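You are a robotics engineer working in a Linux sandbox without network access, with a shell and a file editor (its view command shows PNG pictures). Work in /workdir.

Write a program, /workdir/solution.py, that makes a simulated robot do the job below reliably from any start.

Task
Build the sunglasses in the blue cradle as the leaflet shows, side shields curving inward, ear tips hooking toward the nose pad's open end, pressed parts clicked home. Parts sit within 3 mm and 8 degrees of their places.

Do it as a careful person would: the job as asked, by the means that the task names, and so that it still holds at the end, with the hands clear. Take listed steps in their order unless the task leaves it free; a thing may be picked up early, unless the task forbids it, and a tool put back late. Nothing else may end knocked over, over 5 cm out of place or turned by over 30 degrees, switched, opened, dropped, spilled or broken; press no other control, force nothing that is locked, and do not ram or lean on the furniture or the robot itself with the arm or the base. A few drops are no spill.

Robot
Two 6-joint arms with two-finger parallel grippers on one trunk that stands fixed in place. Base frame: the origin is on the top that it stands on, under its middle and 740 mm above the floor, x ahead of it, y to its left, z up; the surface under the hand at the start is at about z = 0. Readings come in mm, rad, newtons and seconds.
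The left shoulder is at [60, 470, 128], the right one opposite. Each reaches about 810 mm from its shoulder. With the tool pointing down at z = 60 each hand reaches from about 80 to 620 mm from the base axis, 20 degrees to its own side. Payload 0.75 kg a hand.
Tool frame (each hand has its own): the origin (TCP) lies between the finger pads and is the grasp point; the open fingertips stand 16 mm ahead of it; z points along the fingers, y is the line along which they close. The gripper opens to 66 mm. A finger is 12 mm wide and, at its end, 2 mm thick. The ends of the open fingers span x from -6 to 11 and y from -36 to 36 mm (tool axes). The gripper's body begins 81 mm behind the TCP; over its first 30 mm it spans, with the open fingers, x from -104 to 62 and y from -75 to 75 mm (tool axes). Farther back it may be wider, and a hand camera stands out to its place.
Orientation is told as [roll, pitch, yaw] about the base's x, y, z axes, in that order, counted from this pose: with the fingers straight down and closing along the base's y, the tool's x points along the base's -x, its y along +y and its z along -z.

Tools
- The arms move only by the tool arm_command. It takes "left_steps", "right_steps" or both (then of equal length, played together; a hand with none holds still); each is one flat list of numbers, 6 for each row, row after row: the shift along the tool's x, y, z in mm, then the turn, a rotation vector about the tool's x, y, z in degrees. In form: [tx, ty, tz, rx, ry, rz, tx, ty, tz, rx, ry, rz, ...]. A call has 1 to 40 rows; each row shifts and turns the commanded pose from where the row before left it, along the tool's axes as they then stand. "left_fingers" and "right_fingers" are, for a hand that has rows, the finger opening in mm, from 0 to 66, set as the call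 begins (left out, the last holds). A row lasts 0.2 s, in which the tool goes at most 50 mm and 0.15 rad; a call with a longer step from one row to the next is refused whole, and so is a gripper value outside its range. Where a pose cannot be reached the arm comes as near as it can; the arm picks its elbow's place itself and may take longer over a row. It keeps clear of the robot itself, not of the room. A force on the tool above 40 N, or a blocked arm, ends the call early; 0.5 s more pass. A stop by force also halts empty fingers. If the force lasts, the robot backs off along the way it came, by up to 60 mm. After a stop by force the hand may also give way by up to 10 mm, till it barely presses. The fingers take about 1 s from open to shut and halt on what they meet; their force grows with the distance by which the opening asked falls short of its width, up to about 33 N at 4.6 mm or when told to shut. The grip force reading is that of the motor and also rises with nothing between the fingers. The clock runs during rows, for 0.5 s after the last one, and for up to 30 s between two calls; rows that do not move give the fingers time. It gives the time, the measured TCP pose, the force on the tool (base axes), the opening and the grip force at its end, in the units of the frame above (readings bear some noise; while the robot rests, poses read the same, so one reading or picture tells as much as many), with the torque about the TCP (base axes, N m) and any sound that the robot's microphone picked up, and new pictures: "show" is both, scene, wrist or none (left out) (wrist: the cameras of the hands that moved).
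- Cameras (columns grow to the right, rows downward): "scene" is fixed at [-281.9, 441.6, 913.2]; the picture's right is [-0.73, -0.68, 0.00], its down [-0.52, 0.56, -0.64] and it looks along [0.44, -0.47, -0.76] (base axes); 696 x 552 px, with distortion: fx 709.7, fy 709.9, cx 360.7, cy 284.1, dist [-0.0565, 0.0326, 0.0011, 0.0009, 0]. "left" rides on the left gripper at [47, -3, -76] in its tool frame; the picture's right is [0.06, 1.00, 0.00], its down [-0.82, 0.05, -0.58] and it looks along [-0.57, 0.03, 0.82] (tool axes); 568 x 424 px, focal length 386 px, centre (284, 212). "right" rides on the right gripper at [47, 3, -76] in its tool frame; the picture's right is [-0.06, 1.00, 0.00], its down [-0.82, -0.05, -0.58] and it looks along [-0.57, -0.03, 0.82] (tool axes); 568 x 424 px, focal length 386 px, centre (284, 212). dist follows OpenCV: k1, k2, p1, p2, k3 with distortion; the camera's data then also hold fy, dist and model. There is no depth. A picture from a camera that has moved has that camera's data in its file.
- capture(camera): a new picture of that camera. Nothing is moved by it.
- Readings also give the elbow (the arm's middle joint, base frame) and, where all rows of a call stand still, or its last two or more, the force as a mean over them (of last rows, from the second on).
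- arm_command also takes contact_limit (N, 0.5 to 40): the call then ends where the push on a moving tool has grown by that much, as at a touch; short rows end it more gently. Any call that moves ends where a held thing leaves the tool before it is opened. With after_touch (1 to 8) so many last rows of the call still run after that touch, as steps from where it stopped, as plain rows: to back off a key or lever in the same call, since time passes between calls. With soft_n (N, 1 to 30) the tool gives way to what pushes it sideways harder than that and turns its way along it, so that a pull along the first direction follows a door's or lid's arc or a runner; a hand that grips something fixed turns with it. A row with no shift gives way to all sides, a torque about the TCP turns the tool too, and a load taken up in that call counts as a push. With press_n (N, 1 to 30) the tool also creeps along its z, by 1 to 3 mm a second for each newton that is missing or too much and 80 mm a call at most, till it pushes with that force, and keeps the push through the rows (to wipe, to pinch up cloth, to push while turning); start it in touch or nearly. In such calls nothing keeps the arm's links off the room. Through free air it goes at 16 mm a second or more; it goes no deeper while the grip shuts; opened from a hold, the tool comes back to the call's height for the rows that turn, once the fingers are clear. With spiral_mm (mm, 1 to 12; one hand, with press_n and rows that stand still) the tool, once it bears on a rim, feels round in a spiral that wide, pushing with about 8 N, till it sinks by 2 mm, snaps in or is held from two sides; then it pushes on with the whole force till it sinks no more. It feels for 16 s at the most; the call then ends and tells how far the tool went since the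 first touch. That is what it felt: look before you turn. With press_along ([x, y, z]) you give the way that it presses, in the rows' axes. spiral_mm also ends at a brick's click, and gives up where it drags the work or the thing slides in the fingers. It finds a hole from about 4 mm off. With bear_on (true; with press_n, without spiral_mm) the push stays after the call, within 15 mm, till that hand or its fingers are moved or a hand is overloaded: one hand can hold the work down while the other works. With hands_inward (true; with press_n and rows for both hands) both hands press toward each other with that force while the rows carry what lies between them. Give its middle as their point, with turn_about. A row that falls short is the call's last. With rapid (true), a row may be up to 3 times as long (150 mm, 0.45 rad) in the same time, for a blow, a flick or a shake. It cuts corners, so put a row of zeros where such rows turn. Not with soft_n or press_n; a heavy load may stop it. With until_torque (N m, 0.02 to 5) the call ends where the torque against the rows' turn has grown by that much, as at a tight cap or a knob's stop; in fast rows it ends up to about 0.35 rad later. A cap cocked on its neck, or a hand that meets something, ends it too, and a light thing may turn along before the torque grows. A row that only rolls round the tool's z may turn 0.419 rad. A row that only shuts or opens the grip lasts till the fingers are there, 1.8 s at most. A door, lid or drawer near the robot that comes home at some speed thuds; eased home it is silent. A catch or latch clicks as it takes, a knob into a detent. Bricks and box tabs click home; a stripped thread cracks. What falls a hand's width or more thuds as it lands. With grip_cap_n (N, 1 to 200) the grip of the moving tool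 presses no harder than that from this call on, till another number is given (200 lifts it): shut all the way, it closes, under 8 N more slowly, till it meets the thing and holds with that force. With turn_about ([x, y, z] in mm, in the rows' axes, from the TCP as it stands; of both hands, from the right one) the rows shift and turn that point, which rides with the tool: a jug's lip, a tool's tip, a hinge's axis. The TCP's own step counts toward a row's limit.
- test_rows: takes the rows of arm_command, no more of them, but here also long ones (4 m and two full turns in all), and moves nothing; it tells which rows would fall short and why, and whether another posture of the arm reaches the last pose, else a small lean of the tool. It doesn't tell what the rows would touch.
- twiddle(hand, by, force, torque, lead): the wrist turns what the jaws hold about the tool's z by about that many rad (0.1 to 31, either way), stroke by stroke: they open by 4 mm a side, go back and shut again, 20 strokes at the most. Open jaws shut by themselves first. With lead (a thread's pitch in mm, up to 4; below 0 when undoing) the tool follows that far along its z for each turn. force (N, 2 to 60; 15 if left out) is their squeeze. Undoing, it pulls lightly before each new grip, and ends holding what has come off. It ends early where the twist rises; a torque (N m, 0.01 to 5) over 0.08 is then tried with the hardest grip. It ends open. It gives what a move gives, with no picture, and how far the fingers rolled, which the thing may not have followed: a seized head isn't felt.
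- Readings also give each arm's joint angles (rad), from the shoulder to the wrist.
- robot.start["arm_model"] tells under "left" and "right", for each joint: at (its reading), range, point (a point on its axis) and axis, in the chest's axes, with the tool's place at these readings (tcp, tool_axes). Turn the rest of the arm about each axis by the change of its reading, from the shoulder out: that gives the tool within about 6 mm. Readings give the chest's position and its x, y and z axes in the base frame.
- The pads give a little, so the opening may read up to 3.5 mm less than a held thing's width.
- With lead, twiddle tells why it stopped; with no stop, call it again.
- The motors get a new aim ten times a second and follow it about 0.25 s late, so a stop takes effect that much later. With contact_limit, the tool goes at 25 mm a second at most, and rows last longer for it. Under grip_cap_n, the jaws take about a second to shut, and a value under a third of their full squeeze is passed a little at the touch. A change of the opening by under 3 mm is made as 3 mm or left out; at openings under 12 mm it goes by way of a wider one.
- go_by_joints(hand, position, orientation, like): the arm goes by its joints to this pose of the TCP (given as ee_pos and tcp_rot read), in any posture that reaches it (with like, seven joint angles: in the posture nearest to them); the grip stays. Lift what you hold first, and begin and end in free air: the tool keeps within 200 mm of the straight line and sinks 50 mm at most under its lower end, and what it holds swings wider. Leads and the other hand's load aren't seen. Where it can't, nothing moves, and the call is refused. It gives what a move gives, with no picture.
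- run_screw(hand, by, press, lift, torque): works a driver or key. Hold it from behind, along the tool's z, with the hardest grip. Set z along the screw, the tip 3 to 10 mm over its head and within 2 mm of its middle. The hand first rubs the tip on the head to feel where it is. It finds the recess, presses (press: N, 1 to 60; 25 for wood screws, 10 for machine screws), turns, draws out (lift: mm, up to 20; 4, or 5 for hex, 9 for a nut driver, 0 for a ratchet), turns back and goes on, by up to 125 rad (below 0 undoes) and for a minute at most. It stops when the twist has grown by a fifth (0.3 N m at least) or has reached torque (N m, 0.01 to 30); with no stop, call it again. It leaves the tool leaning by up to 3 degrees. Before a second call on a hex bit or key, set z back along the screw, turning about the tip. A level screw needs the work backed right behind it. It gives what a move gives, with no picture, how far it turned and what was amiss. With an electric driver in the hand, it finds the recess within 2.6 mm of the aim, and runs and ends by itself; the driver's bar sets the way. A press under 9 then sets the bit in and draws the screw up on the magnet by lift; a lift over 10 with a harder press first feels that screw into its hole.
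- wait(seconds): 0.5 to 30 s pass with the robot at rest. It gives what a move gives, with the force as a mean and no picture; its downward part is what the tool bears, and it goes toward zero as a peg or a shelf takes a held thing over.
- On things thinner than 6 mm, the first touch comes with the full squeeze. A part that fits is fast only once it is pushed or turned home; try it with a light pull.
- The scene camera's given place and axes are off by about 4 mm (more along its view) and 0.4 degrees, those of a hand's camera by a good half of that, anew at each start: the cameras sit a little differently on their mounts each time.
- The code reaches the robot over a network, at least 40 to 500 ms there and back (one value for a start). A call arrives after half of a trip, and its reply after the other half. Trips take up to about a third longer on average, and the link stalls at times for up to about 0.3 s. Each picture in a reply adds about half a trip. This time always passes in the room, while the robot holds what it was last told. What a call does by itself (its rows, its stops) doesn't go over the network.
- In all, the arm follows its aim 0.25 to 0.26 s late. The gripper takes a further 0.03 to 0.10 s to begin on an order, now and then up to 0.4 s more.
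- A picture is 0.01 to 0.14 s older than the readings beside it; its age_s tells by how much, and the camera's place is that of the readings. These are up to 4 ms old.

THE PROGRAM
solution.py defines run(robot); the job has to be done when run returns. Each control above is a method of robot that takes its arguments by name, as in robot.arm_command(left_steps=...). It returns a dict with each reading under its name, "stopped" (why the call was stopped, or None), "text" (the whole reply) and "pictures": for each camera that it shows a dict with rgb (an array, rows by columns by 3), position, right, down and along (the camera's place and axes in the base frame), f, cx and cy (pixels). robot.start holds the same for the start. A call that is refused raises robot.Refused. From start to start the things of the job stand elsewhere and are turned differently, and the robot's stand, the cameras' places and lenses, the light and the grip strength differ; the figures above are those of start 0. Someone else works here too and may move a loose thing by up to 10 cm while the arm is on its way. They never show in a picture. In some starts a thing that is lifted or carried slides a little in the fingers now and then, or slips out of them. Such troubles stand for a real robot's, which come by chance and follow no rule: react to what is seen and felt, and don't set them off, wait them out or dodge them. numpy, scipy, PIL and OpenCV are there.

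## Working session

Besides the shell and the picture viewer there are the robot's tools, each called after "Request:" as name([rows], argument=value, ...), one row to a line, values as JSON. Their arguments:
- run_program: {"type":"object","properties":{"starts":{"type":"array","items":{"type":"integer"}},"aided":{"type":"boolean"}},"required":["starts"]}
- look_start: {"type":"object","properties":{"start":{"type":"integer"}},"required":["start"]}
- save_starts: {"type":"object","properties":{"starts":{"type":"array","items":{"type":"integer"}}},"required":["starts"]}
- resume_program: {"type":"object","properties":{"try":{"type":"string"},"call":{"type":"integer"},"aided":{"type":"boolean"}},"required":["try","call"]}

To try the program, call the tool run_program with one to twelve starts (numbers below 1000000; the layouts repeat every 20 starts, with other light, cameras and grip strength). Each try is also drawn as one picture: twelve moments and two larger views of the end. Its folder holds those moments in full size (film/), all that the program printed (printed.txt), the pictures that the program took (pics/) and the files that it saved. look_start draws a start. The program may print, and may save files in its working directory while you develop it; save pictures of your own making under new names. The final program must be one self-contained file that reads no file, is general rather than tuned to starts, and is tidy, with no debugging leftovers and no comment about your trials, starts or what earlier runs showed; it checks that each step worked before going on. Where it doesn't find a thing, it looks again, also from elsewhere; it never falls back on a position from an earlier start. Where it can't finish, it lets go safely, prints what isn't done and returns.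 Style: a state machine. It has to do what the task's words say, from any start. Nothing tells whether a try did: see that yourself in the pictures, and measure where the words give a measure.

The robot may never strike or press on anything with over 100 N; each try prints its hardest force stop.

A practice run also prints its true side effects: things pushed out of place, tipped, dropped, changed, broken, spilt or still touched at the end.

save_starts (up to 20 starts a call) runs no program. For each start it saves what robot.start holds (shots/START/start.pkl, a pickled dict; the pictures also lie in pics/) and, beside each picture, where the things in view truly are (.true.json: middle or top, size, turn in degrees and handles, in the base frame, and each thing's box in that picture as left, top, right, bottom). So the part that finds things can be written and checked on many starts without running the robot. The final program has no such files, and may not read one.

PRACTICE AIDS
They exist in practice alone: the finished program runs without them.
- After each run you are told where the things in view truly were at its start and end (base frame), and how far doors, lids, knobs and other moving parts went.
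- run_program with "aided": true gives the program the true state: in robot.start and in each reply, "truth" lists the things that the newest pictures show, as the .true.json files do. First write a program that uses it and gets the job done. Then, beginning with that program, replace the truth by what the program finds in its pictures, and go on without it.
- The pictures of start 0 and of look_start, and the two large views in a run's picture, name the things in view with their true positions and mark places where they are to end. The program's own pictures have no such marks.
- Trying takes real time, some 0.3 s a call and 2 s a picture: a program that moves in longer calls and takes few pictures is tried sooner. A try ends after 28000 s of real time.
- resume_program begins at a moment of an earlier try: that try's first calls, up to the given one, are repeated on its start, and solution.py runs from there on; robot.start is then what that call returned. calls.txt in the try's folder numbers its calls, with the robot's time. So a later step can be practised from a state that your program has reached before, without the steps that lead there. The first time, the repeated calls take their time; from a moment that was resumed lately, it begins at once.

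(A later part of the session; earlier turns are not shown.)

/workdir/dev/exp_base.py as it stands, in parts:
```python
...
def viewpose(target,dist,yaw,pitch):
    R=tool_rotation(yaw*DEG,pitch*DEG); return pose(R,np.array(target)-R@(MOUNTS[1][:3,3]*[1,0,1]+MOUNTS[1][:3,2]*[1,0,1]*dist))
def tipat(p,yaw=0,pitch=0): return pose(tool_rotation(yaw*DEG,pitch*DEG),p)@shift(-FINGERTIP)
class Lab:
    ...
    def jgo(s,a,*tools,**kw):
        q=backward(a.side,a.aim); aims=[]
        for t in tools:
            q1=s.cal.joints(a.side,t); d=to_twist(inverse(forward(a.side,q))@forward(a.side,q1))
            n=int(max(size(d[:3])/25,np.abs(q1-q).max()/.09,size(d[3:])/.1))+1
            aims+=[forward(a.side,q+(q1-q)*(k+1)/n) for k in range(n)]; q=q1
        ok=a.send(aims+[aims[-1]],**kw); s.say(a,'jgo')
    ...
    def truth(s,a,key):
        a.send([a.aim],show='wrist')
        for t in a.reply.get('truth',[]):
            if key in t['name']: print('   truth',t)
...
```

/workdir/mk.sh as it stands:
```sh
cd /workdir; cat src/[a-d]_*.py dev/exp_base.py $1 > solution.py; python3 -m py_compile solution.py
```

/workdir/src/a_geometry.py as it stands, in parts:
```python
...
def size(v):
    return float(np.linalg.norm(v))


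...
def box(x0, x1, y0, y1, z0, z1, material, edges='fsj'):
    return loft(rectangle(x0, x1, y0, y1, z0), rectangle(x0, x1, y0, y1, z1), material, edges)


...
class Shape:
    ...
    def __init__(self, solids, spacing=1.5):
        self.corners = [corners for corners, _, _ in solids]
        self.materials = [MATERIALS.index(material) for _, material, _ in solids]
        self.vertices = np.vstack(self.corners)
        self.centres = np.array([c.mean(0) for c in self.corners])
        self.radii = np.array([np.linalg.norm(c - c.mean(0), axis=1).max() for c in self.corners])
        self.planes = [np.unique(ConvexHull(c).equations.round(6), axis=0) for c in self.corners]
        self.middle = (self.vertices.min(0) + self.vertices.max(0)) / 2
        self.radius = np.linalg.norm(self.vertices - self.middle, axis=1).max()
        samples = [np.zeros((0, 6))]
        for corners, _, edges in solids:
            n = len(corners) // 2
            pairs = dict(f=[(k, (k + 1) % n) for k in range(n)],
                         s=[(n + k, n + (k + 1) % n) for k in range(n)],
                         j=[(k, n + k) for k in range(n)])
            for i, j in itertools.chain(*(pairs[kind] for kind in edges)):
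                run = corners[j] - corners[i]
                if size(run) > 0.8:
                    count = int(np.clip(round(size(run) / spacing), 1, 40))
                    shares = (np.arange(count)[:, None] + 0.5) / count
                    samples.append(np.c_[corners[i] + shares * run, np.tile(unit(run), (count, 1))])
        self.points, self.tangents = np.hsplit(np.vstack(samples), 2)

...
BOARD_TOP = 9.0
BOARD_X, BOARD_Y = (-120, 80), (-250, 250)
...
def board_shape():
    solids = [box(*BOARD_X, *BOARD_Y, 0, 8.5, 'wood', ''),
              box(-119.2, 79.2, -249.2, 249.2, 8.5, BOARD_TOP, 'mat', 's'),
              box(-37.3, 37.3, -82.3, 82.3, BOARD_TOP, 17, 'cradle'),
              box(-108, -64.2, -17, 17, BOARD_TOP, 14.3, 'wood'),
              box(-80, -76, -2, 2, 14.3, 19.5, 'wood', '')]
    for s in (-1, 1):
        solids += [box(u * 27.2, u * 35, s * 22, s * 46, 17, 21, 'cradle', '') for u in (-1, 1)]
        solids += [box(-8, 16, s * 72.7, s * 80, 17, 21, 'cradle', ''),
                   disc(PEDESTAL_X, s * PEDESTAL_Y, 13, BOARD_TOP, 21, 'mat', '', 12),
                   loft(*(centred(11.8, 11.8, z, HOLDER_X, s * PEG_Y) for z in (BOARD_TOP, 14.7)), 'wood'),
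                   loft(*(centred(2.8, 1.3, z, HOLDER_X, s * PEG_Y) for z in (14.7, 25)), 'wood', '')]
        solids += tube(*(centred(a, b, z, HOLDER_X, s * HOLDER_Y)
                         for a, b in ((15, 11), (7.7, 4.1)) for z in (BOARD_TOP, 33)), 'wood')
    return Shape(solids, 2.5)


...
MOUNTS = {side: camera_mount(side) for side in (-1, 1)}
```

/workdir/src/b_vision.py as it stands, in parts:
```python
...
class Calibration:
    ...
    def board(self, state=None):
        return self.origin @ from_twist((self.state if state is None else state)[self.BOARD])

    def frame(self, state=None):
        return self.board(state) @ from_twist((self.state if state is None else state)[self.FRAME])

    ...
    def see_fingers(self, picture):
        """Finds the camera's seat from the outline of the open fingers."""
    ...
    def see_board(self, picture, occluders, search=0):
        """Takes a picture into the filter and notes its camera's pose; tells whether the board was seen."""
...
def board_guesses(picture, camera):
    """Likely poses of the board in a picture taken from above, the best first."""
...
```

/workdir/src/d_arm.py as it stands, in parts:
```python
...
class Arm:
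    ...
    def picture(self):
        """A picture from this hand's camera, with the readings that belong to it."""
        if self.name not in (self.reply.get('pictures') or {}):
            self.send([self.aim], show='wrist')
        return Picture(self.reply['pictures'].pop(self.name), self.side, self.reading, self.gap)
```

```bash
cd /workdir; cat src/d_arm.py; cat dev/exp_base.py; cat dev/e4.py
```

```text
# ---------------------------------------------------------------- arms

class Trouble(Exception):
    """A step did not work; the state machine tries it again."""


class Arm:
    """One arm: its readings, the pose last commanded, and moves to true poses."""

    def __init__(self, robot, name, calibration):
        self.robot, self.name, self.calibration = robot, name, calibration
        self.side = 1 if name == 'left' else -1
        self.take(robot.start)
        self.aim = self.reading

    def take(self, reply):
        roll, pitch, yaw = reply[self.name + '_tcp_rot']
        rotation = turn(yaw * Z) @ turn(pitch * Y) @ turn(roll * X) @ TOOL_DOWN
        self.reading = pose(rotation, reply[self.name + '_ee_pos'])
        self.gap = reply[self.name + '_finger_gap']
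        self.force = np.array(reply[self.name + '_force'], float)
        self.reply = reply

    @property
    def tool(self):
        return self.calibration.tool(self.side, self.reading)

    def reading_at(self, tool):
        return forward(self.side, self.calibration.joints(self.side, tool))

    def send(self, aims, opening=None, **options):
        """Plays one row for each commanded pose; tells whether all were played."""
        for first in range(0, len(aims), 40):
            rows, aim = [], self.aim
            for target in aims[first:first + 40]:
                rows += list(to_twist(inverse(aim) @ target) / [1, 1, 1, DEG, DEG, DEG])
                aim = target
            options[self.name + '_steps'] = [round(float(value), 4) for value in rows]
            if opening is not None:
                options[self.name + '_fingers'] = float(opening)
            try:
                self.take(self.robot.arm_command(**options))
            except self.robot.Refused as refusal:
                raise Trouble(f'a move was refused: {refusal}') from refusal
            if self.reply['stopped'] or 'as far as the arm can' in self.reply['text']:
                self.aim = self.reading
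                return False
            self.aim = aim
        return True

    def line(self, aim, stride=25.0):
        """Commanded poses along a straight line."""
        move = to_twist(inverse(self.aim) @ aim)
        count = int(max(size(move[:3]) / stride, size(move[3:]) / 0.12)) + 1
        return [blend(self.aim, aim, (k + 1) / count) for k in range(count)]

    def corrected(self, tool, point=FINGERTIP, gain=1.0):
        """The commanded pose that takes out what is missing to a true pose, at a point of the tool."""
        target = self.reading_at(tool)
        missing = turn_vector(target[:3, :3] @ self.reading[:3, :3].T)
        missing *= 0.7 if size(missing) < 1.5 * DEG else 1.0
        return (shift(gain * (apply(target, point) - apply(self.reading, point)))
                @ turned_about(apply(self.aim, point), missing) @ self.aim)

    def error(self, tool, point=FINGERTIP):
        return apply(tool, point) - apply(self.tool, point)

    def slide(self, tool, point=FINGERTIP, stride=12.0, **options):
        """One straight move toward a true pose."""
        return self.send(self.line(self.corrected(tool, point), stride), **options)

    def settle(self, tool, point=FINGERTIP, across=0.5, height=0.7, tries=8):
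        """Moves until a point of the tool is at its true place within the tolerances."""
        for _ in range(tries):
            error = self.error(tool, point)
            if size(error[:2]) < across and abs(error[2]) < height:
                return True
            if not self.send(self.line(self.corrected(tool, point, 0.85), 8.0)):
                return False
        return False

    def grip(self, opening, **options):
        self.send([self.aim] * (2 + int(abs(self.gap - opening) / 14)), opening, **options)

    def picture(self):
        """A picture from this hand's camera, with the readings that belong to it."""
        if self.name not in (self.reply.get('pictures') or {}):
            self.send([self.aim], show='wrist')
        return Picture(self.reply['pictures'].pop(self.name), self.side, self.reading, self.gap)


import pickle, time
np.set_printoptions(precision=2,suppress=True,linewidth=200)
def overlay(pic,scene,name,ks=None):
    im=cv2.resize(np.ascontiguousarray(pic.rgb),None,fx=2,fy=2,interpolation=cv2.INTER_CUBIC)
    for k in (ks if ks is not None else range(len(scene))):
        e=pic.edges(scene,k)
        for p,o in zip(pic.project(apply(scene[k][1],e.points)),e.outline):
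            cv2.circle(im,tuple(int(v) for v in ((p+.5)*2-.5)*16),12,(255,0,255) if o else (0,255,0),-1,cv2.LINE_AA,4)
    cv2.imwrite(name+'.jpg',im[::-1,::-1,::-1],[1,92])
def viewpose(target,dist,yaw,pitch):
    R=tool_rotation(yaw*DEG,pitch*DEG); return pose(R,np.array(target)-R@(MOUNTS[1][:3,3]*[1,0,1]+MOUNTS[1][:3,2]*[1,0,1]*dist))
def tipat(p,yaw=0,pitch=0): return pose(tool_rotation(yaw*DEG,pitch*DEG),p)@shift(-FINGERTIP)
class Lab:
    def __init__(s,robot):
        s.robot=robot; s.cal=Calibration(); s.arms={h:Arm(robot,h,s.cal) for h in('left','right')}; s.n=0; s.things={}; s.held={}; s.pics=[]
    def occl(s,tool,board): return [(sh,board@M) for sh,M in s.things.values()]+[(sh,tool@M) for sh,M in s.held.values()]
    def jgo(s,a,*tools,**kw):
        q=backward(a.side,a.aim); aims=[]
        for t in tools:
            q1=s.cal.joints(a.side,t); d=to_twist(inverse(forward(a.side,q))@forward(a.side,q1))
            n=int(max(size(d[:3])/25,np.abs(q1-q).max()/.09,size(d[3:])/.1))+1
            aims+=[forward(a.side,q+(q1-q)*(k+1)/n) for k in range(n)]; q=q1
        ok=a.send(aims+[aims[-1]],**kw); s.say(a,'jgo')
    def say(s,a,tag):
        t=a.reply['text']; extra=[l for l in t.split('\n') if not l.startswith(('left','right','chest','time_s'))]
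        print(f"{tag:12s} t={a.reply['time_s']} tip {apply(inverse(s.cal.frame())@a.tool,FINGERTIP)} lag {a.aim[:3,3]-a.reading[:3,3]} F {a.force} gap {a.gap} gf {a.reply[a.name+'_grasp_force']}",a.reply['stopped'] or '',extra or '')
    def truth(s,a,key):
        a.send([a.aim],show='wrist')
        for t in a.reply.get('truth',[]):
            if key in t['name']: print('   truth',t)
    def look(s,a,tag='',search=0):
        pic=a.picture(); ok=s.cal.see_board(pic,s.occl,search); s.n+=1; pic.name=f'o{s.n:03d}_{tag}'
        print('look',pic.name,ok,round(pic.share,2),'play',s.cal.state[s.cal.PLAY[a.side]]*[1,1,1,57,57,57],'board',s.cal.board()[:2,3],'frame',s.cal.state[42:44])
        s.pics.append((pic,s.cal.board(),s.cal.frame(),dict(s.things),dict(s.held),s.cal.state.copy())); s.draw(pic); return pic
    def statics(s,pic): return [(BOARD,s.cal.board()),(FRAME,s.cal.frame()),*fingers_at(pic.tool,pic.gap),(TABLE,np.eye(4))]
    def draw(s,pic): overlay(pic,seen_from(pic.camera,s.statics(pic)+s.occl(pic.tool,s.cal.board())),pic.name)
    def fit(s,pic,key,spread,search=12):
        held=key in s.held; D=s.held if held else s.things; sh,M=D.pop(key); par=pic.tool if held else s.cal.board()
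        v=View(pic,pic.camera,s.statics(pic)+s.occl(pic.tool,s.cal.board()))
        axes=inverse(M)@shift(FINGERTIP) if held else np.eye(4)
        N=refine(sh,par@M,stiffness(spread,axes),[v],search=search); D[key]=(sh,inverse(par)@N); s.draw(pic)
        d=to_twist(inverse(axes)@inverse(M)@D[key][1]@axes)
        print('  fit',key,'change',d*[1,1,1,57,57,57],'in frame',to_twist(inverse(s.cal.frame())@N)*[1,1,1,57,57,57],agreement(sh,N,[v])); return D[key][1]
    def begin(s,hands=('right',)):
        first=True
        for h in hands:
            a=s.arms[h]; s.jgo(a,viewpose([185,90*a.side,0],350,0,35),show='wrist'); pic=a.picture(); print('fingers',s.cal.see_fingers(pic))
            if first: s.cal.origin=board_guesses(pic,pic.reading@MOUNTS[a.side])[0]
            print(s.cal.see_board(pic,s.occl,50),pic.share); first=False
            s.jgo(a,viewpose(apply(s.cal.board(),[0,50*a.side,20]),230,0,10),show='wrist'); s.look(a,'cal',20)
            if len(hands)>1: s.jgo(a,tipat([260,400*a.side,220]))
    def save(s): pickle.dump([({k:v for k,v in vars(p).items() if k!='smooth'},b,f,{k:v[1] for k,v in t.items()},{k:v[1] for k,v in h.items()},x) for p,b,f,t,h,x in s.pics],open('pics.pkl','wb'))

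V=0
def lower(L,a,tool,point,across=.45,height=.7,tries=16,tag='lower'):
    for k in range(tries):
        e=a.error(tool,point)
        if size(e[:2])<across and e[2]>-height: return True
        down=np.clip(-.6*e[2],-1,5) if abs(e[2])>height else 0
        side=e[:2]*.8 if size(e[:2])>.6*across else np.zeros(2)
        a.send([shift(*side,-down)@a.aim]); V and print(f'   {tag} err',a.error(tool,point),'lag',a.aim[:3,3]-a.reading[:3,3],'F',a.force)
    return False
def pick(L,a,key,grasp,opening,spread):
    cal=L.cal; g=lambda z:shift(0,0,z)@cal.board()@L.things[key][1]@grasp
    L.jgo(a,g(110),opening=opening); L.jgo(a,g(60),show='wrist'); pic=L.look(a,key); L.fit(pic,key,spread)
    a.slide(g(20)); pic=L.look(a,key); L.fit(pic,key,spread)
    print(lower(L,a,g(0),FINGERTIP,.7,1.)); a.grip(0); L.say(a,'shut')
    sh,M=L.things.pop(key); L.held[key]=(sh,inverse(a.tool)@cal.board()@M)
    pic=L.look(a,'shut'); L.fit(pic,key,[1,1,1,.04,.03,.04])
    a.slide(shift(0,0,50)@a.tool); L.say(a,'lift'); pic=L.look(a,'lift'); L.fit(pic,key,[1,.5,1,.03,.03,.02])
def place(L,a,key,goal,mouth,opening,high=100,press=30):
    cal=L.cal; t=lambda z:cal.frame()@shift(0,0,z)@goal@inverse(L.held[key][1]); P=lambda:L.held[key][1][:3,3]
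    up=a.tool.copy(); up[2,3]=max(up[2,3],t(high)[2,3])
    L.jgo(a,up,t(high),t(mouth+25)); a.slide(t(mouth+12),P()); L.say(a,'over'); pic=L.look(a,'over'); L.fit(pic,key,[.5,.3,.5,.02,.02,.01])
    a.slide(t(mouth+8),P()); lower(L,a,t(mouth+4),P(),1.,1.5); pic=L.look(a,'near'); L.fit(pic,key,[.5,.3,.5,.02,.02,.01])
    print(lower(L,a,t(mouth+2),P()))
    for k in range(60):
        e=a.error(t(0),P()); inside=-e[2]<mouth-3
        a.send(a.line(shift(*(e[:2]*(.4 if inside else .6)),-(3 if inside else 1.5))@a.aim,2)); 
        heard=[l for l in a.reply['text'].split('\n') if l.startswith('heard')]
        print('   step err',a.error(t(0),P()),'lag',a.aim[:3,3]-a.reading[:3,3],'F',a.force,'gap',a.gap,heard,a.reply['stopped'] or '')
        if heard or a.force[2]>press or a.reply['stopped']: break
    pic=L.look(a,'in'); L.fit(pic,key,[.5,.3,2,.03,.03,.01])
    sh,M=L.held.pop(key); L.things[key]=(sh,inverse(cal.board())@pic.tool@M)
    a.send(a.line(blend(a.aim,a.reading,.8),4)); L.say(a,'relax'); a.grip(opening); L.say(a,'open'); cal.after_contact()
    a.slide(shift(0,0,40)@a.tool); pic=L.look(a,'left'); L.fit(pic,key,[1,1,2,.03,.03,.02]); L.truth(a,key.split('_')[0])
    a.slide(shift(0,0,60)@a.tool)
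def from_truth(L,robot,name,near,shape):
    t=min((t for t in robot.start['truth'] if name in t['name']),key=lambda t:size(np.array(t['centre'][:2])-near))
    return shift(-195,30,0)@pose(turn((t['yaw']+90)*DEG*Z),t['centre'])@shift(-shape.middle)
def lower(L,a,tool,point,across=.45,height=.7,tries=16,tag='lower'):
    for k in range(tries):
        e=a.error(tool,point)
        if size(e[:2])<across and e[2]>-height: return True
        down=np.clip(-.6*e[2],-1,5) if abs(e[2])>height else 0
        side=e[:2]*.8 if size(e[:2])>.6*across else np.zeros(2)
        a.send([shift(*side,-down)@a.aim]); print(f'   {tag} err',a.error(tool,point),'lag',a.aim[:3,3]-a.reading[:3,3],'F',a.force)
    return False
def pick(L,a,key,grasp,opening,spread):
    cal=L.cal; g=lambda z:shift(0,0,z)@cal.board()@L.things[key][1]@grasp
    L.jgo(a,g(110),opening=opening); L.jgo(a,g(60),show='wrist'); pic=L.look(a,key); L.fit(pic,key,spread)
    a.slide(g(20)); pic=L.look(a,key); L.fit(pic,key,spread)
    print(lower(L,a,g(0),FINGERTIP,.7,1.)); a.grip(0); L.say(a,'shut')
    sh,M=L.things.pop(key); L.held[key]=(sh,inverse(a.tool)@cal.board()@M)
    pic=L.look(a,'shut'); L.fit(pic,key,[1,1,1,.04,.03,.04])
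    a.slide(shift(0,0,50)@a.tool); L.say(a,'lift'); pic=L.look(a,'lift'); L.fit(pic,key,[1,.5,1,.03,.03,.02])
def place(L,a,key,goal,mouth,opening,high=100,press=30):
    cal=L.cal; t=lambda z:cal.frame()@shift(0,0,z)@goal@inverse(L.held[key][1]); P=lambda:L.held[key][1][:3,3]
    up=a.tool.copy(); up[2,3]=max(up[2,3],t(high)[2,3])
    L.jgo(a,up,t(high),t(mouth+25)); a.slide(t(mouth+12),P()); L.say(a,'over'); pic=L.look(a,'over'); L.fit(pic,key,[.5,.3,.5,.02,.02,.01])
    a.slide(t(mouth+8),P()); lower(L,a,t(mouth+4),P(),1.,1.5); pic=L.look(a,'near'); L.fit(pic,key,[.5,.3,.5,.02,.02,.01])
    print(lower(L,a,t(mouth+2),P()))
    for k in range(60):
        e=a.error(t(0),P()); inside=-e[2]<mouth-3
        a.send(a.line(shift(*(e[:2]*(.4 if inside else .6)),-(3 if inside else 1.5))@a.aim,2)); 
        heard=[l for l in a.reply['text'].split('\n') if l.startswith('heard')]
        print('   step err',a.error(t(0),P()),'lag',a.aim[:3,3]-a.reading[:3,3],'F',a.force,'gap',a.gap,heard,a.reply['stopped'] or '')
        if heard or a.force[2]>press or a.reply['stopped']: break
    pic=L.look(a,'in'); L.fit(pic,key,[.5,.3,2,.03,.03,.01])
    sh,M=L.held.pop(key); L.things[key]=(sh,inverse(cal.board())@pic.tool@M)
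    a.send(a.line(blend(a.aim,a.reading,.8),4)); L.say(a,'relax'); a.grip(opening); L.say(a,'open'); cal.after_contact()
    a.slide(shift(0,0,40)@a.tool); pic=L.look(a,'left'); L.fit(pic,key,[1,1,2,.03,.03,.02]); L.truth(a,key.split('_')[0])
    a.slide(shift(0,0,60)@a.tool)
def from_truth(L,robot,name,near,shape):
    t=min((t for t in robot.start['truth'] if name in t['name']),key=lambda t:size(np.array(t['centre'][:2])-near))
    return shift(-195,30,0)@pose(turn((t['yaw']+90)*DEG*Z),t['centre'])@shift(-shape.middle)
def run(robot):
    L=Lab(robot); L.begin(); a=L.arms['right']; cal=L.cal
    L.things['red']=(temple_shape('red'),shift(35,-135,9)); L.things['blue']=(temple_shape('blue'),shift(35,135,9))
    L.things['green']=(tip_shape('green'),shift(35,-205,15))
    sh=shield_shape(); L.things['shield']=(sh,from_truth(L,robot,'shield',[132,35],sh))
    pick(L,a,'red',tipat([0,0,45]),24,[2,2,.2,.04,.04,.1]); place(L,a,'red',shift(4,66,20),10,24)
    pick(L,a,'shield',tipat([0,0,10],180),30,[2,2,.2,.01,.01,.1]); place(L,a,'shield',shift(4,66,30)@pose(turn(np.pi*Z)),91,26,120,15)
    pick(L,a,'green',tipat([0,0,8],180),26,[1,1,.2,.02,.02,.05]); place(L,a,'green',shift(4,66,106),15,26,60)
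    L.save()
```

View /workdir/start0/pics/000_scene.png

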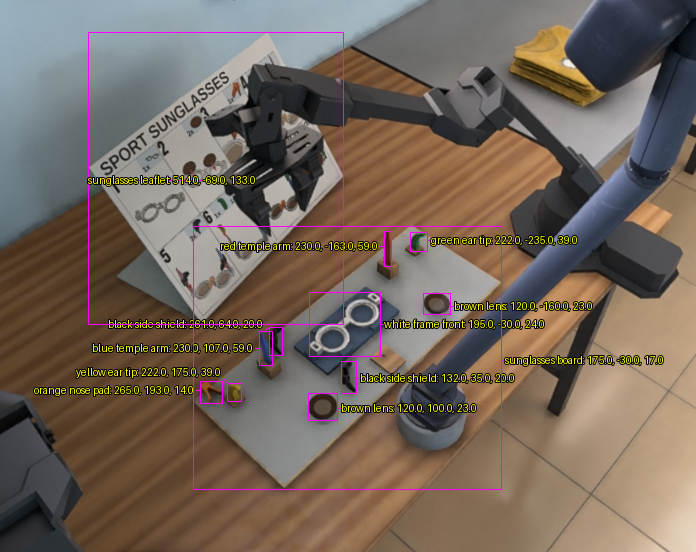

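```bash
cd /workdir; ls runs; ls runs/013_start0 runs/013_start0/* | head -60; cat shots/0/pics/000_scene.true.json | head -c 3000; cat dev/e5.py; cat dev/e1.py
```

```text
002_start7
003_start0
004_start0
005_start0
006_start0
007_start0
008_start0
009_start0
010_start0
011_start0
012_start0
013_start0
014_start0
015_start0
runs/013_start0/calls.txt
runs/013_start0/film.png
runs/013_start0/o001_cal.jpg
runs/013_start0/o002_cal.jpg
runs/013_start0/o003_green.jpg
runs/013_start0/o004_green.jpg
runs/013_start0/o005_shut.jpg
runs/013_start0/o006_lift.jpg
runs/013_start0/o007_red.jpg
runs/013_start0/o008_red.jpg
runs/013_start0/o009_shut.jpg
runs/013_start0/o010_lift.jpg
runs/013_start0/o011_nose.jpg
runs/013_start0/o012_nose.jpg
runs/013_start0/o013_shut.jpg
runs/013_start0/o014_lift.jpg
runs/013_start0/pics.pkl
runs/013_start0/printed.txt
runs/013_start0/s_green0.pkl
runs/013_start0/s_green0.png
runs/013_start0/s_green1.pkl
runs/013_start0/s_green1.png
runs/013_start0/s_green2.pkl
runs/013_start0/s_green2.png
runs/013_start0/s_green3.pkl
runs/013_start0/s_green3.png
runs/013_start0/s_nose0.pkl
runs/013_start0/s_nose0.png
runs/013_start0/s_nose1.pkl
runs/013_start0/s_nose1.png
runs/013_start0/s_nose2.pkl
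runs/013_start0/s_nose2.png
runs/013_start0/s_nose3.pkl
runs/013_start0/s_nose3.png
runs/013_start0/s_red0.pkl
runs/013_start0/s_red0.png
runs/013_start0/s_red1.pkl
runs/013_start0/s_red1.png
runs/013_start0/s_red2.pkl
runs/013_start0/s_red2.png
runs/013_start0/solution.py

runs/013_start0:
calls.txt
film
film.png
o001_cal.jpg
o002_cal.jpg
o003_green.jpg
o004_green.jpg
o005_shut.jpg
o006_lift.jpg
o007_red.jpg
o008_red.jpg
o009_shut.jpg
o010_lift.jpg
o011_nose.jpg
o012_nose.jpg
o013_shut.jpg
o014_lift.jpg
{"time_s": 0.0, "things": [{"name": "black side shield", "centre": [132.0, 35.0, 20.0], "size": [18.0, 49.0, 22.0], "yaw": 50.0, "tilt": 0, "foot_top_z": [9.0, 31.0], "box": [341, 361, 356, 393]}, {"name": "black side shield", "centre": [261.0, 64.0, 20.0], "size": [18.0, 49.0, 22.0], "yaw": 47.0, "tilt": 0, "foot_top_z": [9.0, 31.0], "box": [269, 327, 282, 355]}, {"name": "brown lens", "centre": [120.0, 100.0, 23.0], "size": [42.0, 42.0, 4.0], "yaw": -90.0, "tilt": 0, "foot_top_z": [21.0, 25.0], "box": [308, 393, 337, 420]}, {"name": "red temple arm", "centre": [230.0, -163.0, 59.0], "size": [5.0, 12.0, 101.0], "yaw": -90.0, "tilt": 2, "foot_top_z": [9.0, 110.0], "box": [384, 231, 391, 266]}, {"name": "yellow ear tip", "centre": [222.0, 175.0, 39.0], "size": [9.0, 30.0, 48.0], "yaw": -90.0, "tilt": 0, "foot_top_z": [15.0, 63.0], "box": [227, 383, 241, 401]}, {"name": "brown lens", "centre": [120.0, -160.0, 23.0], "size": [42.0, 42.0, 4.0], "yaw": -90.0, "tilt": 0, "foot_top_z": [21.0, 25.0], "box": [423, 293, 450, 314]}, {"name": "blue temple arm", "centre": [230.0, 107.0, 59.0], "size": [5.0, 12.0, 101.0], "yaw": -90.0, "tilt": 2, "foot_top_z": [9.0, 110.0], "box": [259, 331, 272, 365]}, {"name": "green ear tip", "centre": [222.0, -235.0, 39.0], "size": [9.0, 30.0, 48.0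], "yaw": -90.0, "tilt": 0, "foot_top_z": [15.0, 63.0], "box": [410, 232, 427, 251]}, {"name": "orange nose pad", "centre": [265.0, 193.0, 14.0], "size": [22.0, 30.0, 11.0], "yaw": -91.0, "tilt": 2, "foot_top_z": [8.0, 20.0], "box": [200, 381, 222, 403]}, {"name": "white frame front", "centre": [195.0, -30.0, 24.0], "size": [144.0, 53.0, 13.0], "yaw": -90.0, "tilt": 0, "foot_top_z": [17.0, 30.0], "box": [309, 292, 380, 356]}, {"name": "sunglasses board", "centre": [175.0, -30.0, 17.0], "size": [500.0, 200.0, 33.0], "yaw": -90.0, "tilt": 0, "foot_top_z": [0.0, 33.0], "box": [193, 226, 501, 489]}, {"name": "sunglasses leaflet", "centre": [514.0, -69.0, 133.0], "size": [420.0, 193.0, 265.0], "yaw": -79.0, "tilt": 0, "foot_top_z": [0.0, 265.0], "box": [88, 32, 343, 324]}]}def run(robot):
    L=Lab(robot); L.begin(('right','left')); a=L.arms['right']; b=L.arms['left']; cal=L.cal
    L.things['red']=(temple_shape('red'),shift(35,-135,9)); L.things['green']=(tip_shape('green'),shift(35,-205,15))
    sh=nose_shape(); L.things['nose']=(sh,from_truth(L,robot,'nose',[132,35],sh))
    def show(a,b,key,C,poses,back):
        home=cal.board()@back@inverse(L.held[key][1])
        for k,(yaw,pitch) in enumerate(poses):
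            R=turn(-a.side*pitch*DEG*X)@tool_rotation(yaw*DEG)
            L.jgo(a,pose(R,C)@shift(-L.held[key][1][:3,3]))
            if k==0: L.jgo(b,viewpose(C,260,-90*b.side,-60),opening=66); L.jgo(b,viewpose(C+[0,0,20],140,-90*b.side,-60))
            b.send([b.aim],show='wrist'); pic=b.picture(); pic.tool=b.tool; pic.camera=b.tool@cal.mount(b.side)
            cv2.imwrite(f's_{key}{k}.png',pic.rgb[::-1,::-1,::-1])
            pickle.dump((pic,a.tool,a.gap,L.held[key][1]),open(f's_{key}{k}.pkl','wb')) if 0 else pickle.dump(({k:v for k,v in vars(pic).items() if k!='smooth'},a.tool,a.gap,L.held[key][1]),open(f's_{key}{k}.pkl','wb'))
        L.jgo(b,viewpose(C,260,-90*b.side,-60),tipat([260,400*b.side,220]))
        L.jgo(a,shift(60,0,160)@home)
        L.jgo(a,shift(60,0,60)@home,shift(60,0,-5)@home); a.grip(30); L.held.pop(key); a.slide(shift(0,0,120)@a.tool)
    C=np.array([220.,0,230])
    #pick(L,a,'green',tipat([0,0,12],180),26,[1,1,.2,.02,.02,.05]); show(a,b,'green',C,[(180,0),(90,0),(180,50),(90,50)],shift(35,-205,15))
    pick(L,a,'red',tipat([0,0,50]),24,[2,2,.2,.04,.04,.03]); show(a,b,'red',C,[(0,0),(90,0),(0,50)],shift(35,-135,9))
    M=L.things['nose'][1]; L.jgo(a,tipat([260,-400,220]))
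    pick(L,b,'nose',tipat([0,0,5]),30,[2,2,.2,.02,.02,.1]); show(b,a,'nose',C,[(0,0),(-90,0),(0,55),(-90,55)],M)
    L.save()
def run(robot):
    L=Lab(robot); L.begin(); a=L.arms['right']; cal=L.cal
    lens=lens_shape(); L.things['lens']=(lens,shift(-75,-130,21))
    B=cal.board
    g=lambda z:B()@L.things['lens'][1]@tipat([0,0,z])
    L.jgo(a,g(40),opening=54,show='wrist'); pic=L.look(a,'lens'); L.fit(pic,'lens',[2,2,.2,.01,.01,.01])
    a.slide(g(12)); L.say(a,'slide'); a.settle(g(10),height=3); L.say(a,'hover'); pic=L.look(a,'lens'); L.fit(pic,'lens',[2,2,.2,.01,.01,.01])
    print(a.settle(g(0.8))); L.say(a,'down')
    a.grip(0); L.say(a,'shut')
    L.held['lens']=(lens,inverse(a.tool)@B()@L.things.pop('lens')[1]); print(L.held['lens'][1])
    pic=L.look(a,'shut'); L.fit(pic,'lens',[1,.5,1,.02,.05,.01])
    a.slide(shift(0,0,35)@a.tool); L.say(a,'lift'); pic=L.look(a,'lift'); L.fit(pic,'lens',[1,.5,1,.02,.05,.01])
    def t(z):
        M=L.held['lens'][1]; c=apply(M,[0,0,0]); return cal.frame()@pose(tool_rotation(0),[0,-34,z])@shift(-c)
    L.jgo(a,t(50)); a.slide(t(32)); L.say(a,'over'); pic=L.look(a,'over'); L.fit(pic,'lens',[.5,.3,.5,.02,.05,.01])
    a.settle(t(26),across=.4); L.say(a,'near'); pic=L.look(a,'near'); L.fit(pic,'lens',[.5,.3,.5,.02,.05,.01])
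    a.settle(t(25),across=.4); L.say(a,'near')
    for k in range(8):
        e=a.error(t(20)); a.send([shift(.7*e[0],.7*e[1],-1.2)@a.aim]); L.say(a,'step')
    pic=L.look(a,'in'); L.fit(pic,'lens',[.5,.3,.5,.02,.05,.01])
    a.grip(50); L.say(a,'open')
    L.things['lens']=(lens,inverse(B())@pic.tool@L.held.pop('lens')[1])
    a.slide(shift(0,0,30)@a.tool); pic=L.look(a,'left'); L.fit(pic,'lens',[1,1,1,.05,.05,.01]); L.truth(a,'lens')
    a.grip(0); a.settle(cal.frame()@tipat([0,-34,29]),across=1,height=1.5); L.say(a,'topress')
    for k in range(16):
        a.send(a.line(shift(0,0,-4)@a.aim,2)); L.say(a,'press')
        if 'click' in a.reply['text']: break
    a.slide(shift(0,0,45)@a.tool,opening=66); a.settle(cal.frame()@tipat([0,-34,50]),across=3,height=5); pic=L.look(a,'done'); L.fit(pic,'lens',[1,1,1,.05,.05,.01]); L.truth(a,'lens')
    L.save()
```

```bash
cd /workdir; cat dev/mont.py dev/crop.py; ls runs/012_start0/*.jpg runs/014_start0/*.jpg | xargs -n1 basename | tr '\n' ' '; python3 dev/mont.py /tmp/m.jpg 3 0.5 0 runs/012_start0/o00[2-9]*.jpg runs/012_start0/o010*.jpg; head -c 1500 runs/012_start0/calls.txt
```

```text
import sys
from PIL import Image, ImageDraw
# usage: mont.py out cols scale rot180 files...
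out,cols,sc,rot=sys.argv[1],int(sys.argv[2]),float(sys.argv[3]),int(sys.argv[4])
ims=[]
for f in sys.argv[5:]:
    im=Image.open(f).convert('RGB')
    if rot: im=im.rotate(180)
    im=im.resize((int(im.width*sc),int(im.height*sc)),Image.BICUBIC)
    ImageDraw.Draw(im).text((4,4),f.split('/')[-1],fill=(255,255,0))
    ims.append(im)
w=max(i.width for i in ims);h=max(i.height for i in ims)
rows=(len(ims)+cols-1)//cols
W=Image.new('RGB',(w*cols,h*rows))
for k,i in enumerate(ims): W.paste(i,(w*(k%cols),h*(k//cols)))
W.save(out)
import sys
from PIL import Image, ImageDraw
# usage: crop.py out cols scale rot180 file:x0,y0,x1,y1 ...
out,cols,sc,rot=sys.argv[1],int(sys.argv[2]),float(sys.argv[3]),int(sys.argv[4])
ims=[]
for a in sys.argv[5:]:
    f,b=a.split(':'); b=[int(v) for v in b.split(',')]
    im=Image.open(f).convert('RGB')
    if rot: im=im.rotate(180)
    im=im.crop(b)
    im=im.resize((int(im.width*sc),int(im.height*sc)),Image.BICUBIC)
    ImageDraw.Draw(im).text((4,4),f.split('/')[-1],fill=(255,0,255))
    ims.append(im)
w=max(i.width for i in ims);h=max(i.height for i in ims)
rows=(len(ims)+cols-1)//cols
W=Image.new('RGB',(w*cols,h*rows))
for k,i in enumerate(ims): W.paste(i,(w*(k%cols),h*(k//cols)))
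W.save(out)
o001_cal.jpg o002_red.jpg o003_red.jpg o004_shut.jpg o005_lift.jpg o006_over.jpg o007_near.jpg o008_in.jpg o009_left.jpg o010_shield.jpg o011_shield.jpg o012_shut.jpg o013_lift.jpg o014_over.jpg o015_near.jpg o016_in.jpg o017_left.jpg o018_green.jpg o019_green.jpg o020_shut.jpg o021_lift.jpg o022_over.jpg o023_near.jpg o024_in.jpg o025_left.jpg o001_cal.jpg o002_cal.jpg o003_red.jpg o004_red.jpg o005_shut.jpg o006_lift.jpg o007_nose.jpg o008_nose.jpg o009_shut.jpg o010_lift.jpg 1 2.9 s arm_command
2 5.9 s arm_command
3 8.4 s arm_command
4 10.0 s arm_command
5 11.8 s arm_command
6 12.7 s arm_command
7 13.9 s arm_command
8 14.9 s arm_command
9 15.8 s arm_command
10 16.8 s arm_command
11 17.7 s arm_command
12 19.5 s arm_command
13 20.5 s arm_command
14 22.5 s arm_command
15 23.4 s arm_command
16 28.2 s arm_command
17 29.5 s arm_command
18 30.5 s arm_command
19 31.8 s arm_command
20 32.8 s arm_command
21 33.7 s arm_command
22 34.7 s arm_command
23 35.6 s arm_command
24 37.0 s arm_command
25 37.9 s arm_command
26 38.9 s arm_command
27 39.8 s arm_command
28 40.8 s arm_command
29 41.8 s arm_command
30 42.8 s arm_command
31 43.7 s arm_command
32 44.7 s arm_command
33 45.7 s arm_command
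34 46.6 s arm_command
35 47.6 s arm_command
36 48.5 s arm_command
37 49.5 s arm_command
38 50.6 s arm_command
39 51.5 s arm_command
40 52.5 s arm_command
41 53.5 s arm_command
42 54.4 s arm_command
43 55.4 s arm_command
44 56.3 s arm_command
45 57.3 s arm_command
46 58.2 s arm_command
47 59.4 s arm_command
48 60.6 s arm_command
49 61.8 s arm_command
50 62.9 s arm_command
51 64.0 s arm_command
52 64.9 s arm_command
53 66.0 s arm_command
54 67.0 s arm_command
55 67.9 s arm_command
56 68.9 s arm_command
57 69.9 s arm_command
58 70.8 s arm_command
59 71.8 s arm_command
60 72.8 s arm_command
61 73.8 s arm_command
62 75.1 s arm_command
63 76.7 s arm_command
64 78.2 s arm_command
65 79.8 s arm_command
66 81.3 s arm_command
67 82.9 s arm_command
68 84.7 s arm_command
69 86.7 s arm_co
```

View /tmp/m.jpg

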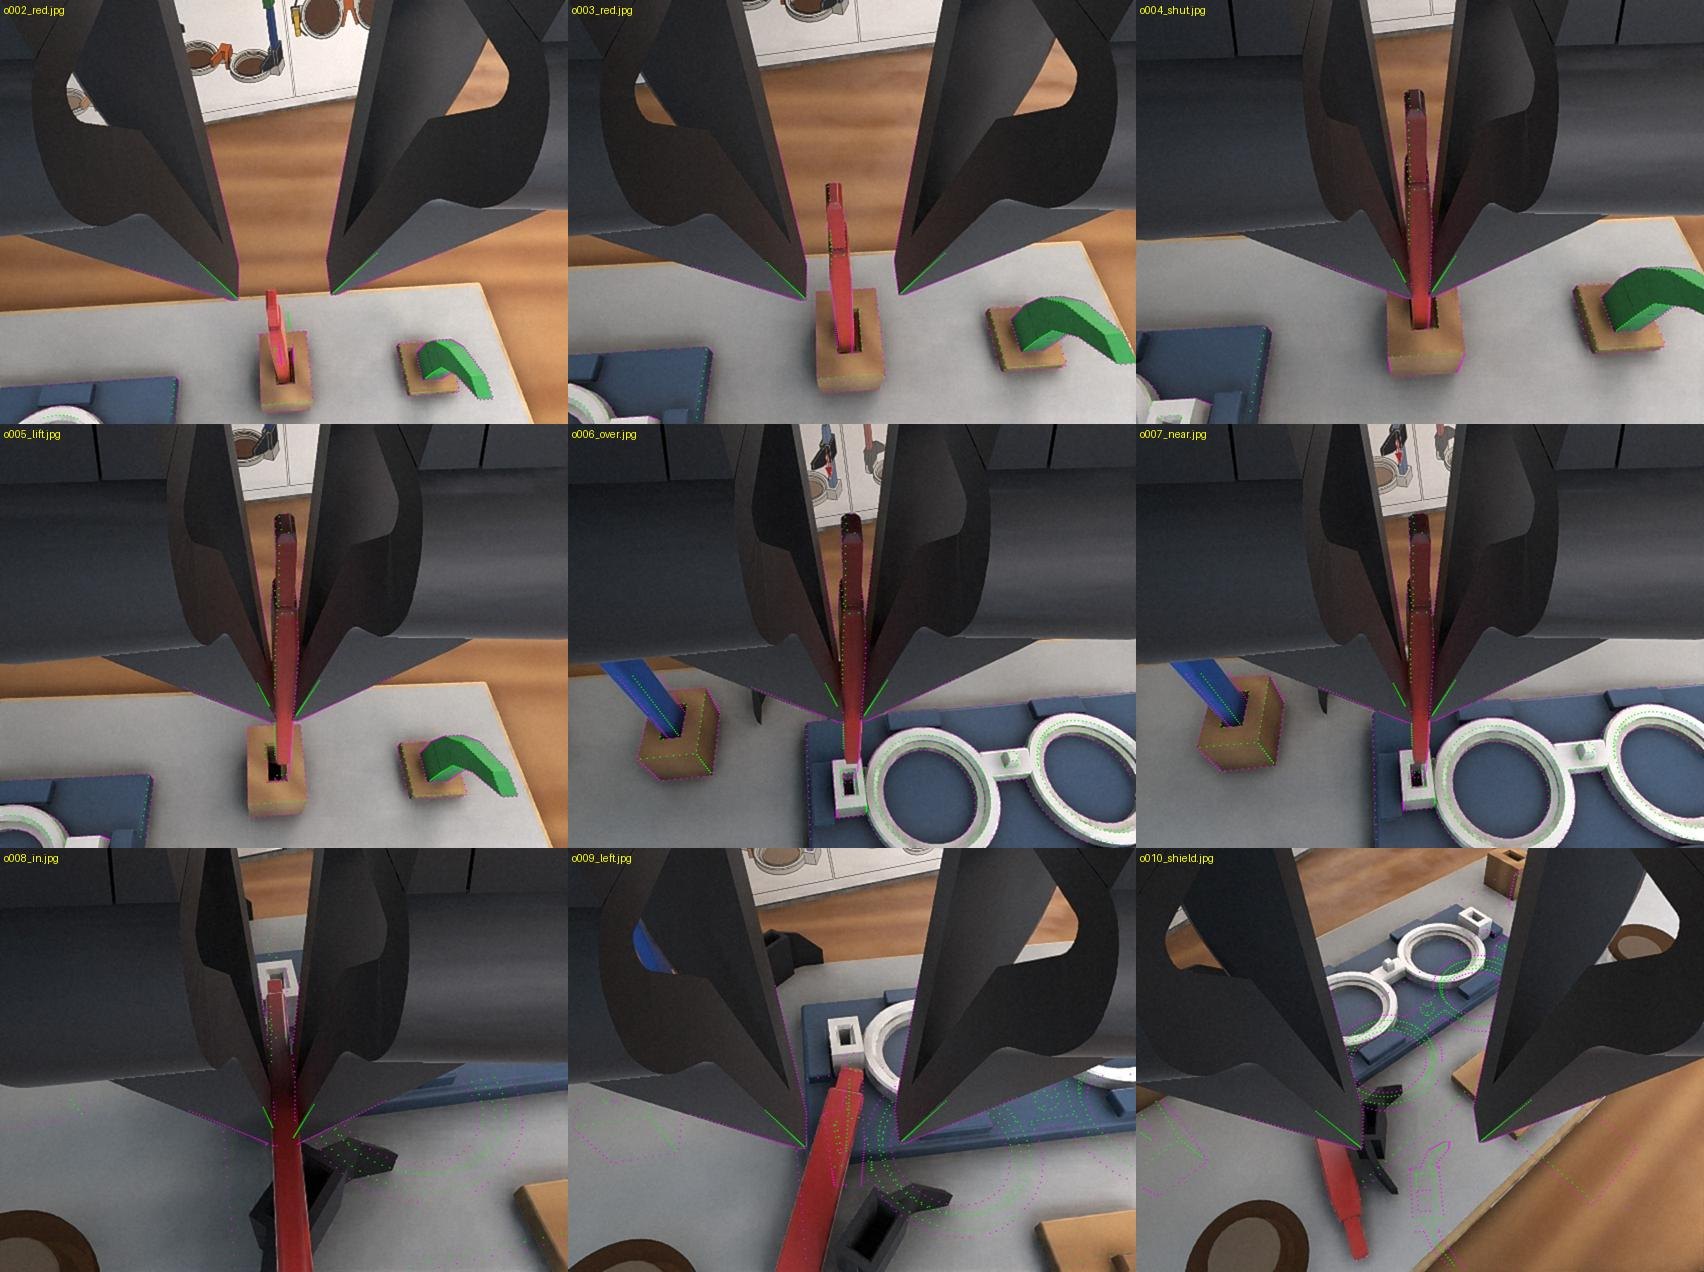

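```bash
cd /workdir; python3 - <<'E'
import re
p='src/a_geometry.py'; s=open(p).read()
s=s.replace("""    solids = [box(*BOARD_X, *BOARD_Y, 0, 8.5, 'wood', ''),
              box(-119.2, 79.2, -249.2, 249.2, 8.5, BOARD_TOP, 'mat', 's'),""","""    solids = [box(*BOARD_X, *BOARD_Y, 0, 8.4, 'wood', ''),
              box(-118, 78, -248, 248, 8.4, BOARD_TOP, 'mat', 's'),""")
s=s.replace("np.clip(round(size(run) / spacing), 1, 40)","np.clip(round(size(run) / spacing), 1, 120)")
open(p,'w').write(s)
E
cat > dev/e7.py <<'E'
def run(robot):
    L=Lab(robot); cal=L.cal; out=[]; truth={}
    def snap(a,tag,search):
        pic=a.picture()
        for t in a.reply.get('truth',[]): truth[(t['name'],round(t['centre'][0]/8),round(t['centre'][1]/8))]=t
        if tag=='s0':
            f=cal.see_fingers(pic)
            if not out: cal.origin=board_guesses(pic,pic.reading@MOUNTS[a.side])[0]
            if not f: print('FINGERS FAILED')
        ok=cal.see_board(pic,L.occl,search); print(a.name,tag,ok,round(pic.share,2),end='; ')
        out.append(dict(tag=tag,side=a.side,rgb=pic.rgb,f=pic.focal,c=pic.centre,reading=pic.reading,gap=pic.gap,tool=pic.tool,camera=pic.camera,board=cal.board(),frame=cal.frame(),ok=ok))
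    for t in robot.start['truth']: truth[(t['name'],round(t['centre'][0]/8),round(t['centre'][1]/8))]=t
    L.say=lambda a,t:None
    L.jgo(L.arms['right'],tipat([260,-330,240]))
    for h in ('left','right'):
        a=L.arms[h]
        L.jgo(a,viewpose([185,90*a.side,0],350,0,35),show='wrist'); snap(a,'s0',50)
        L.jgo(a,viewpose([185,270*a.side,0],350,0,35),show='wrist'); snap(a,'s1',30)
        for t in list(truth.values()):
            if ('shield' in t['name'] or 'nose' in t['name']) and t['centre'][1]*a.side>=0:
                c=np.array(t['centre']); base=np.degrees(np.arctan2(c[1]-470*a.side,c[0]-60))
                for k,(dy,p) in enumerate(((60*a.side,12),(-35*a.side,0))):
                    T=viewpose(c,250,base+dy,p)
                    L.jgo(a,T,show='wrist'); snap(a,t['name'].split()[-1]+str(k),20); out[-1]['at']=c
        L.jgo(a,tipat([260,400*a.side,240]))
    pickle.dump((out,list(truth.values())),open('data.pkl','wb'))
E
sh mk.sh dev/e7.py
```

```text
(no output)
```

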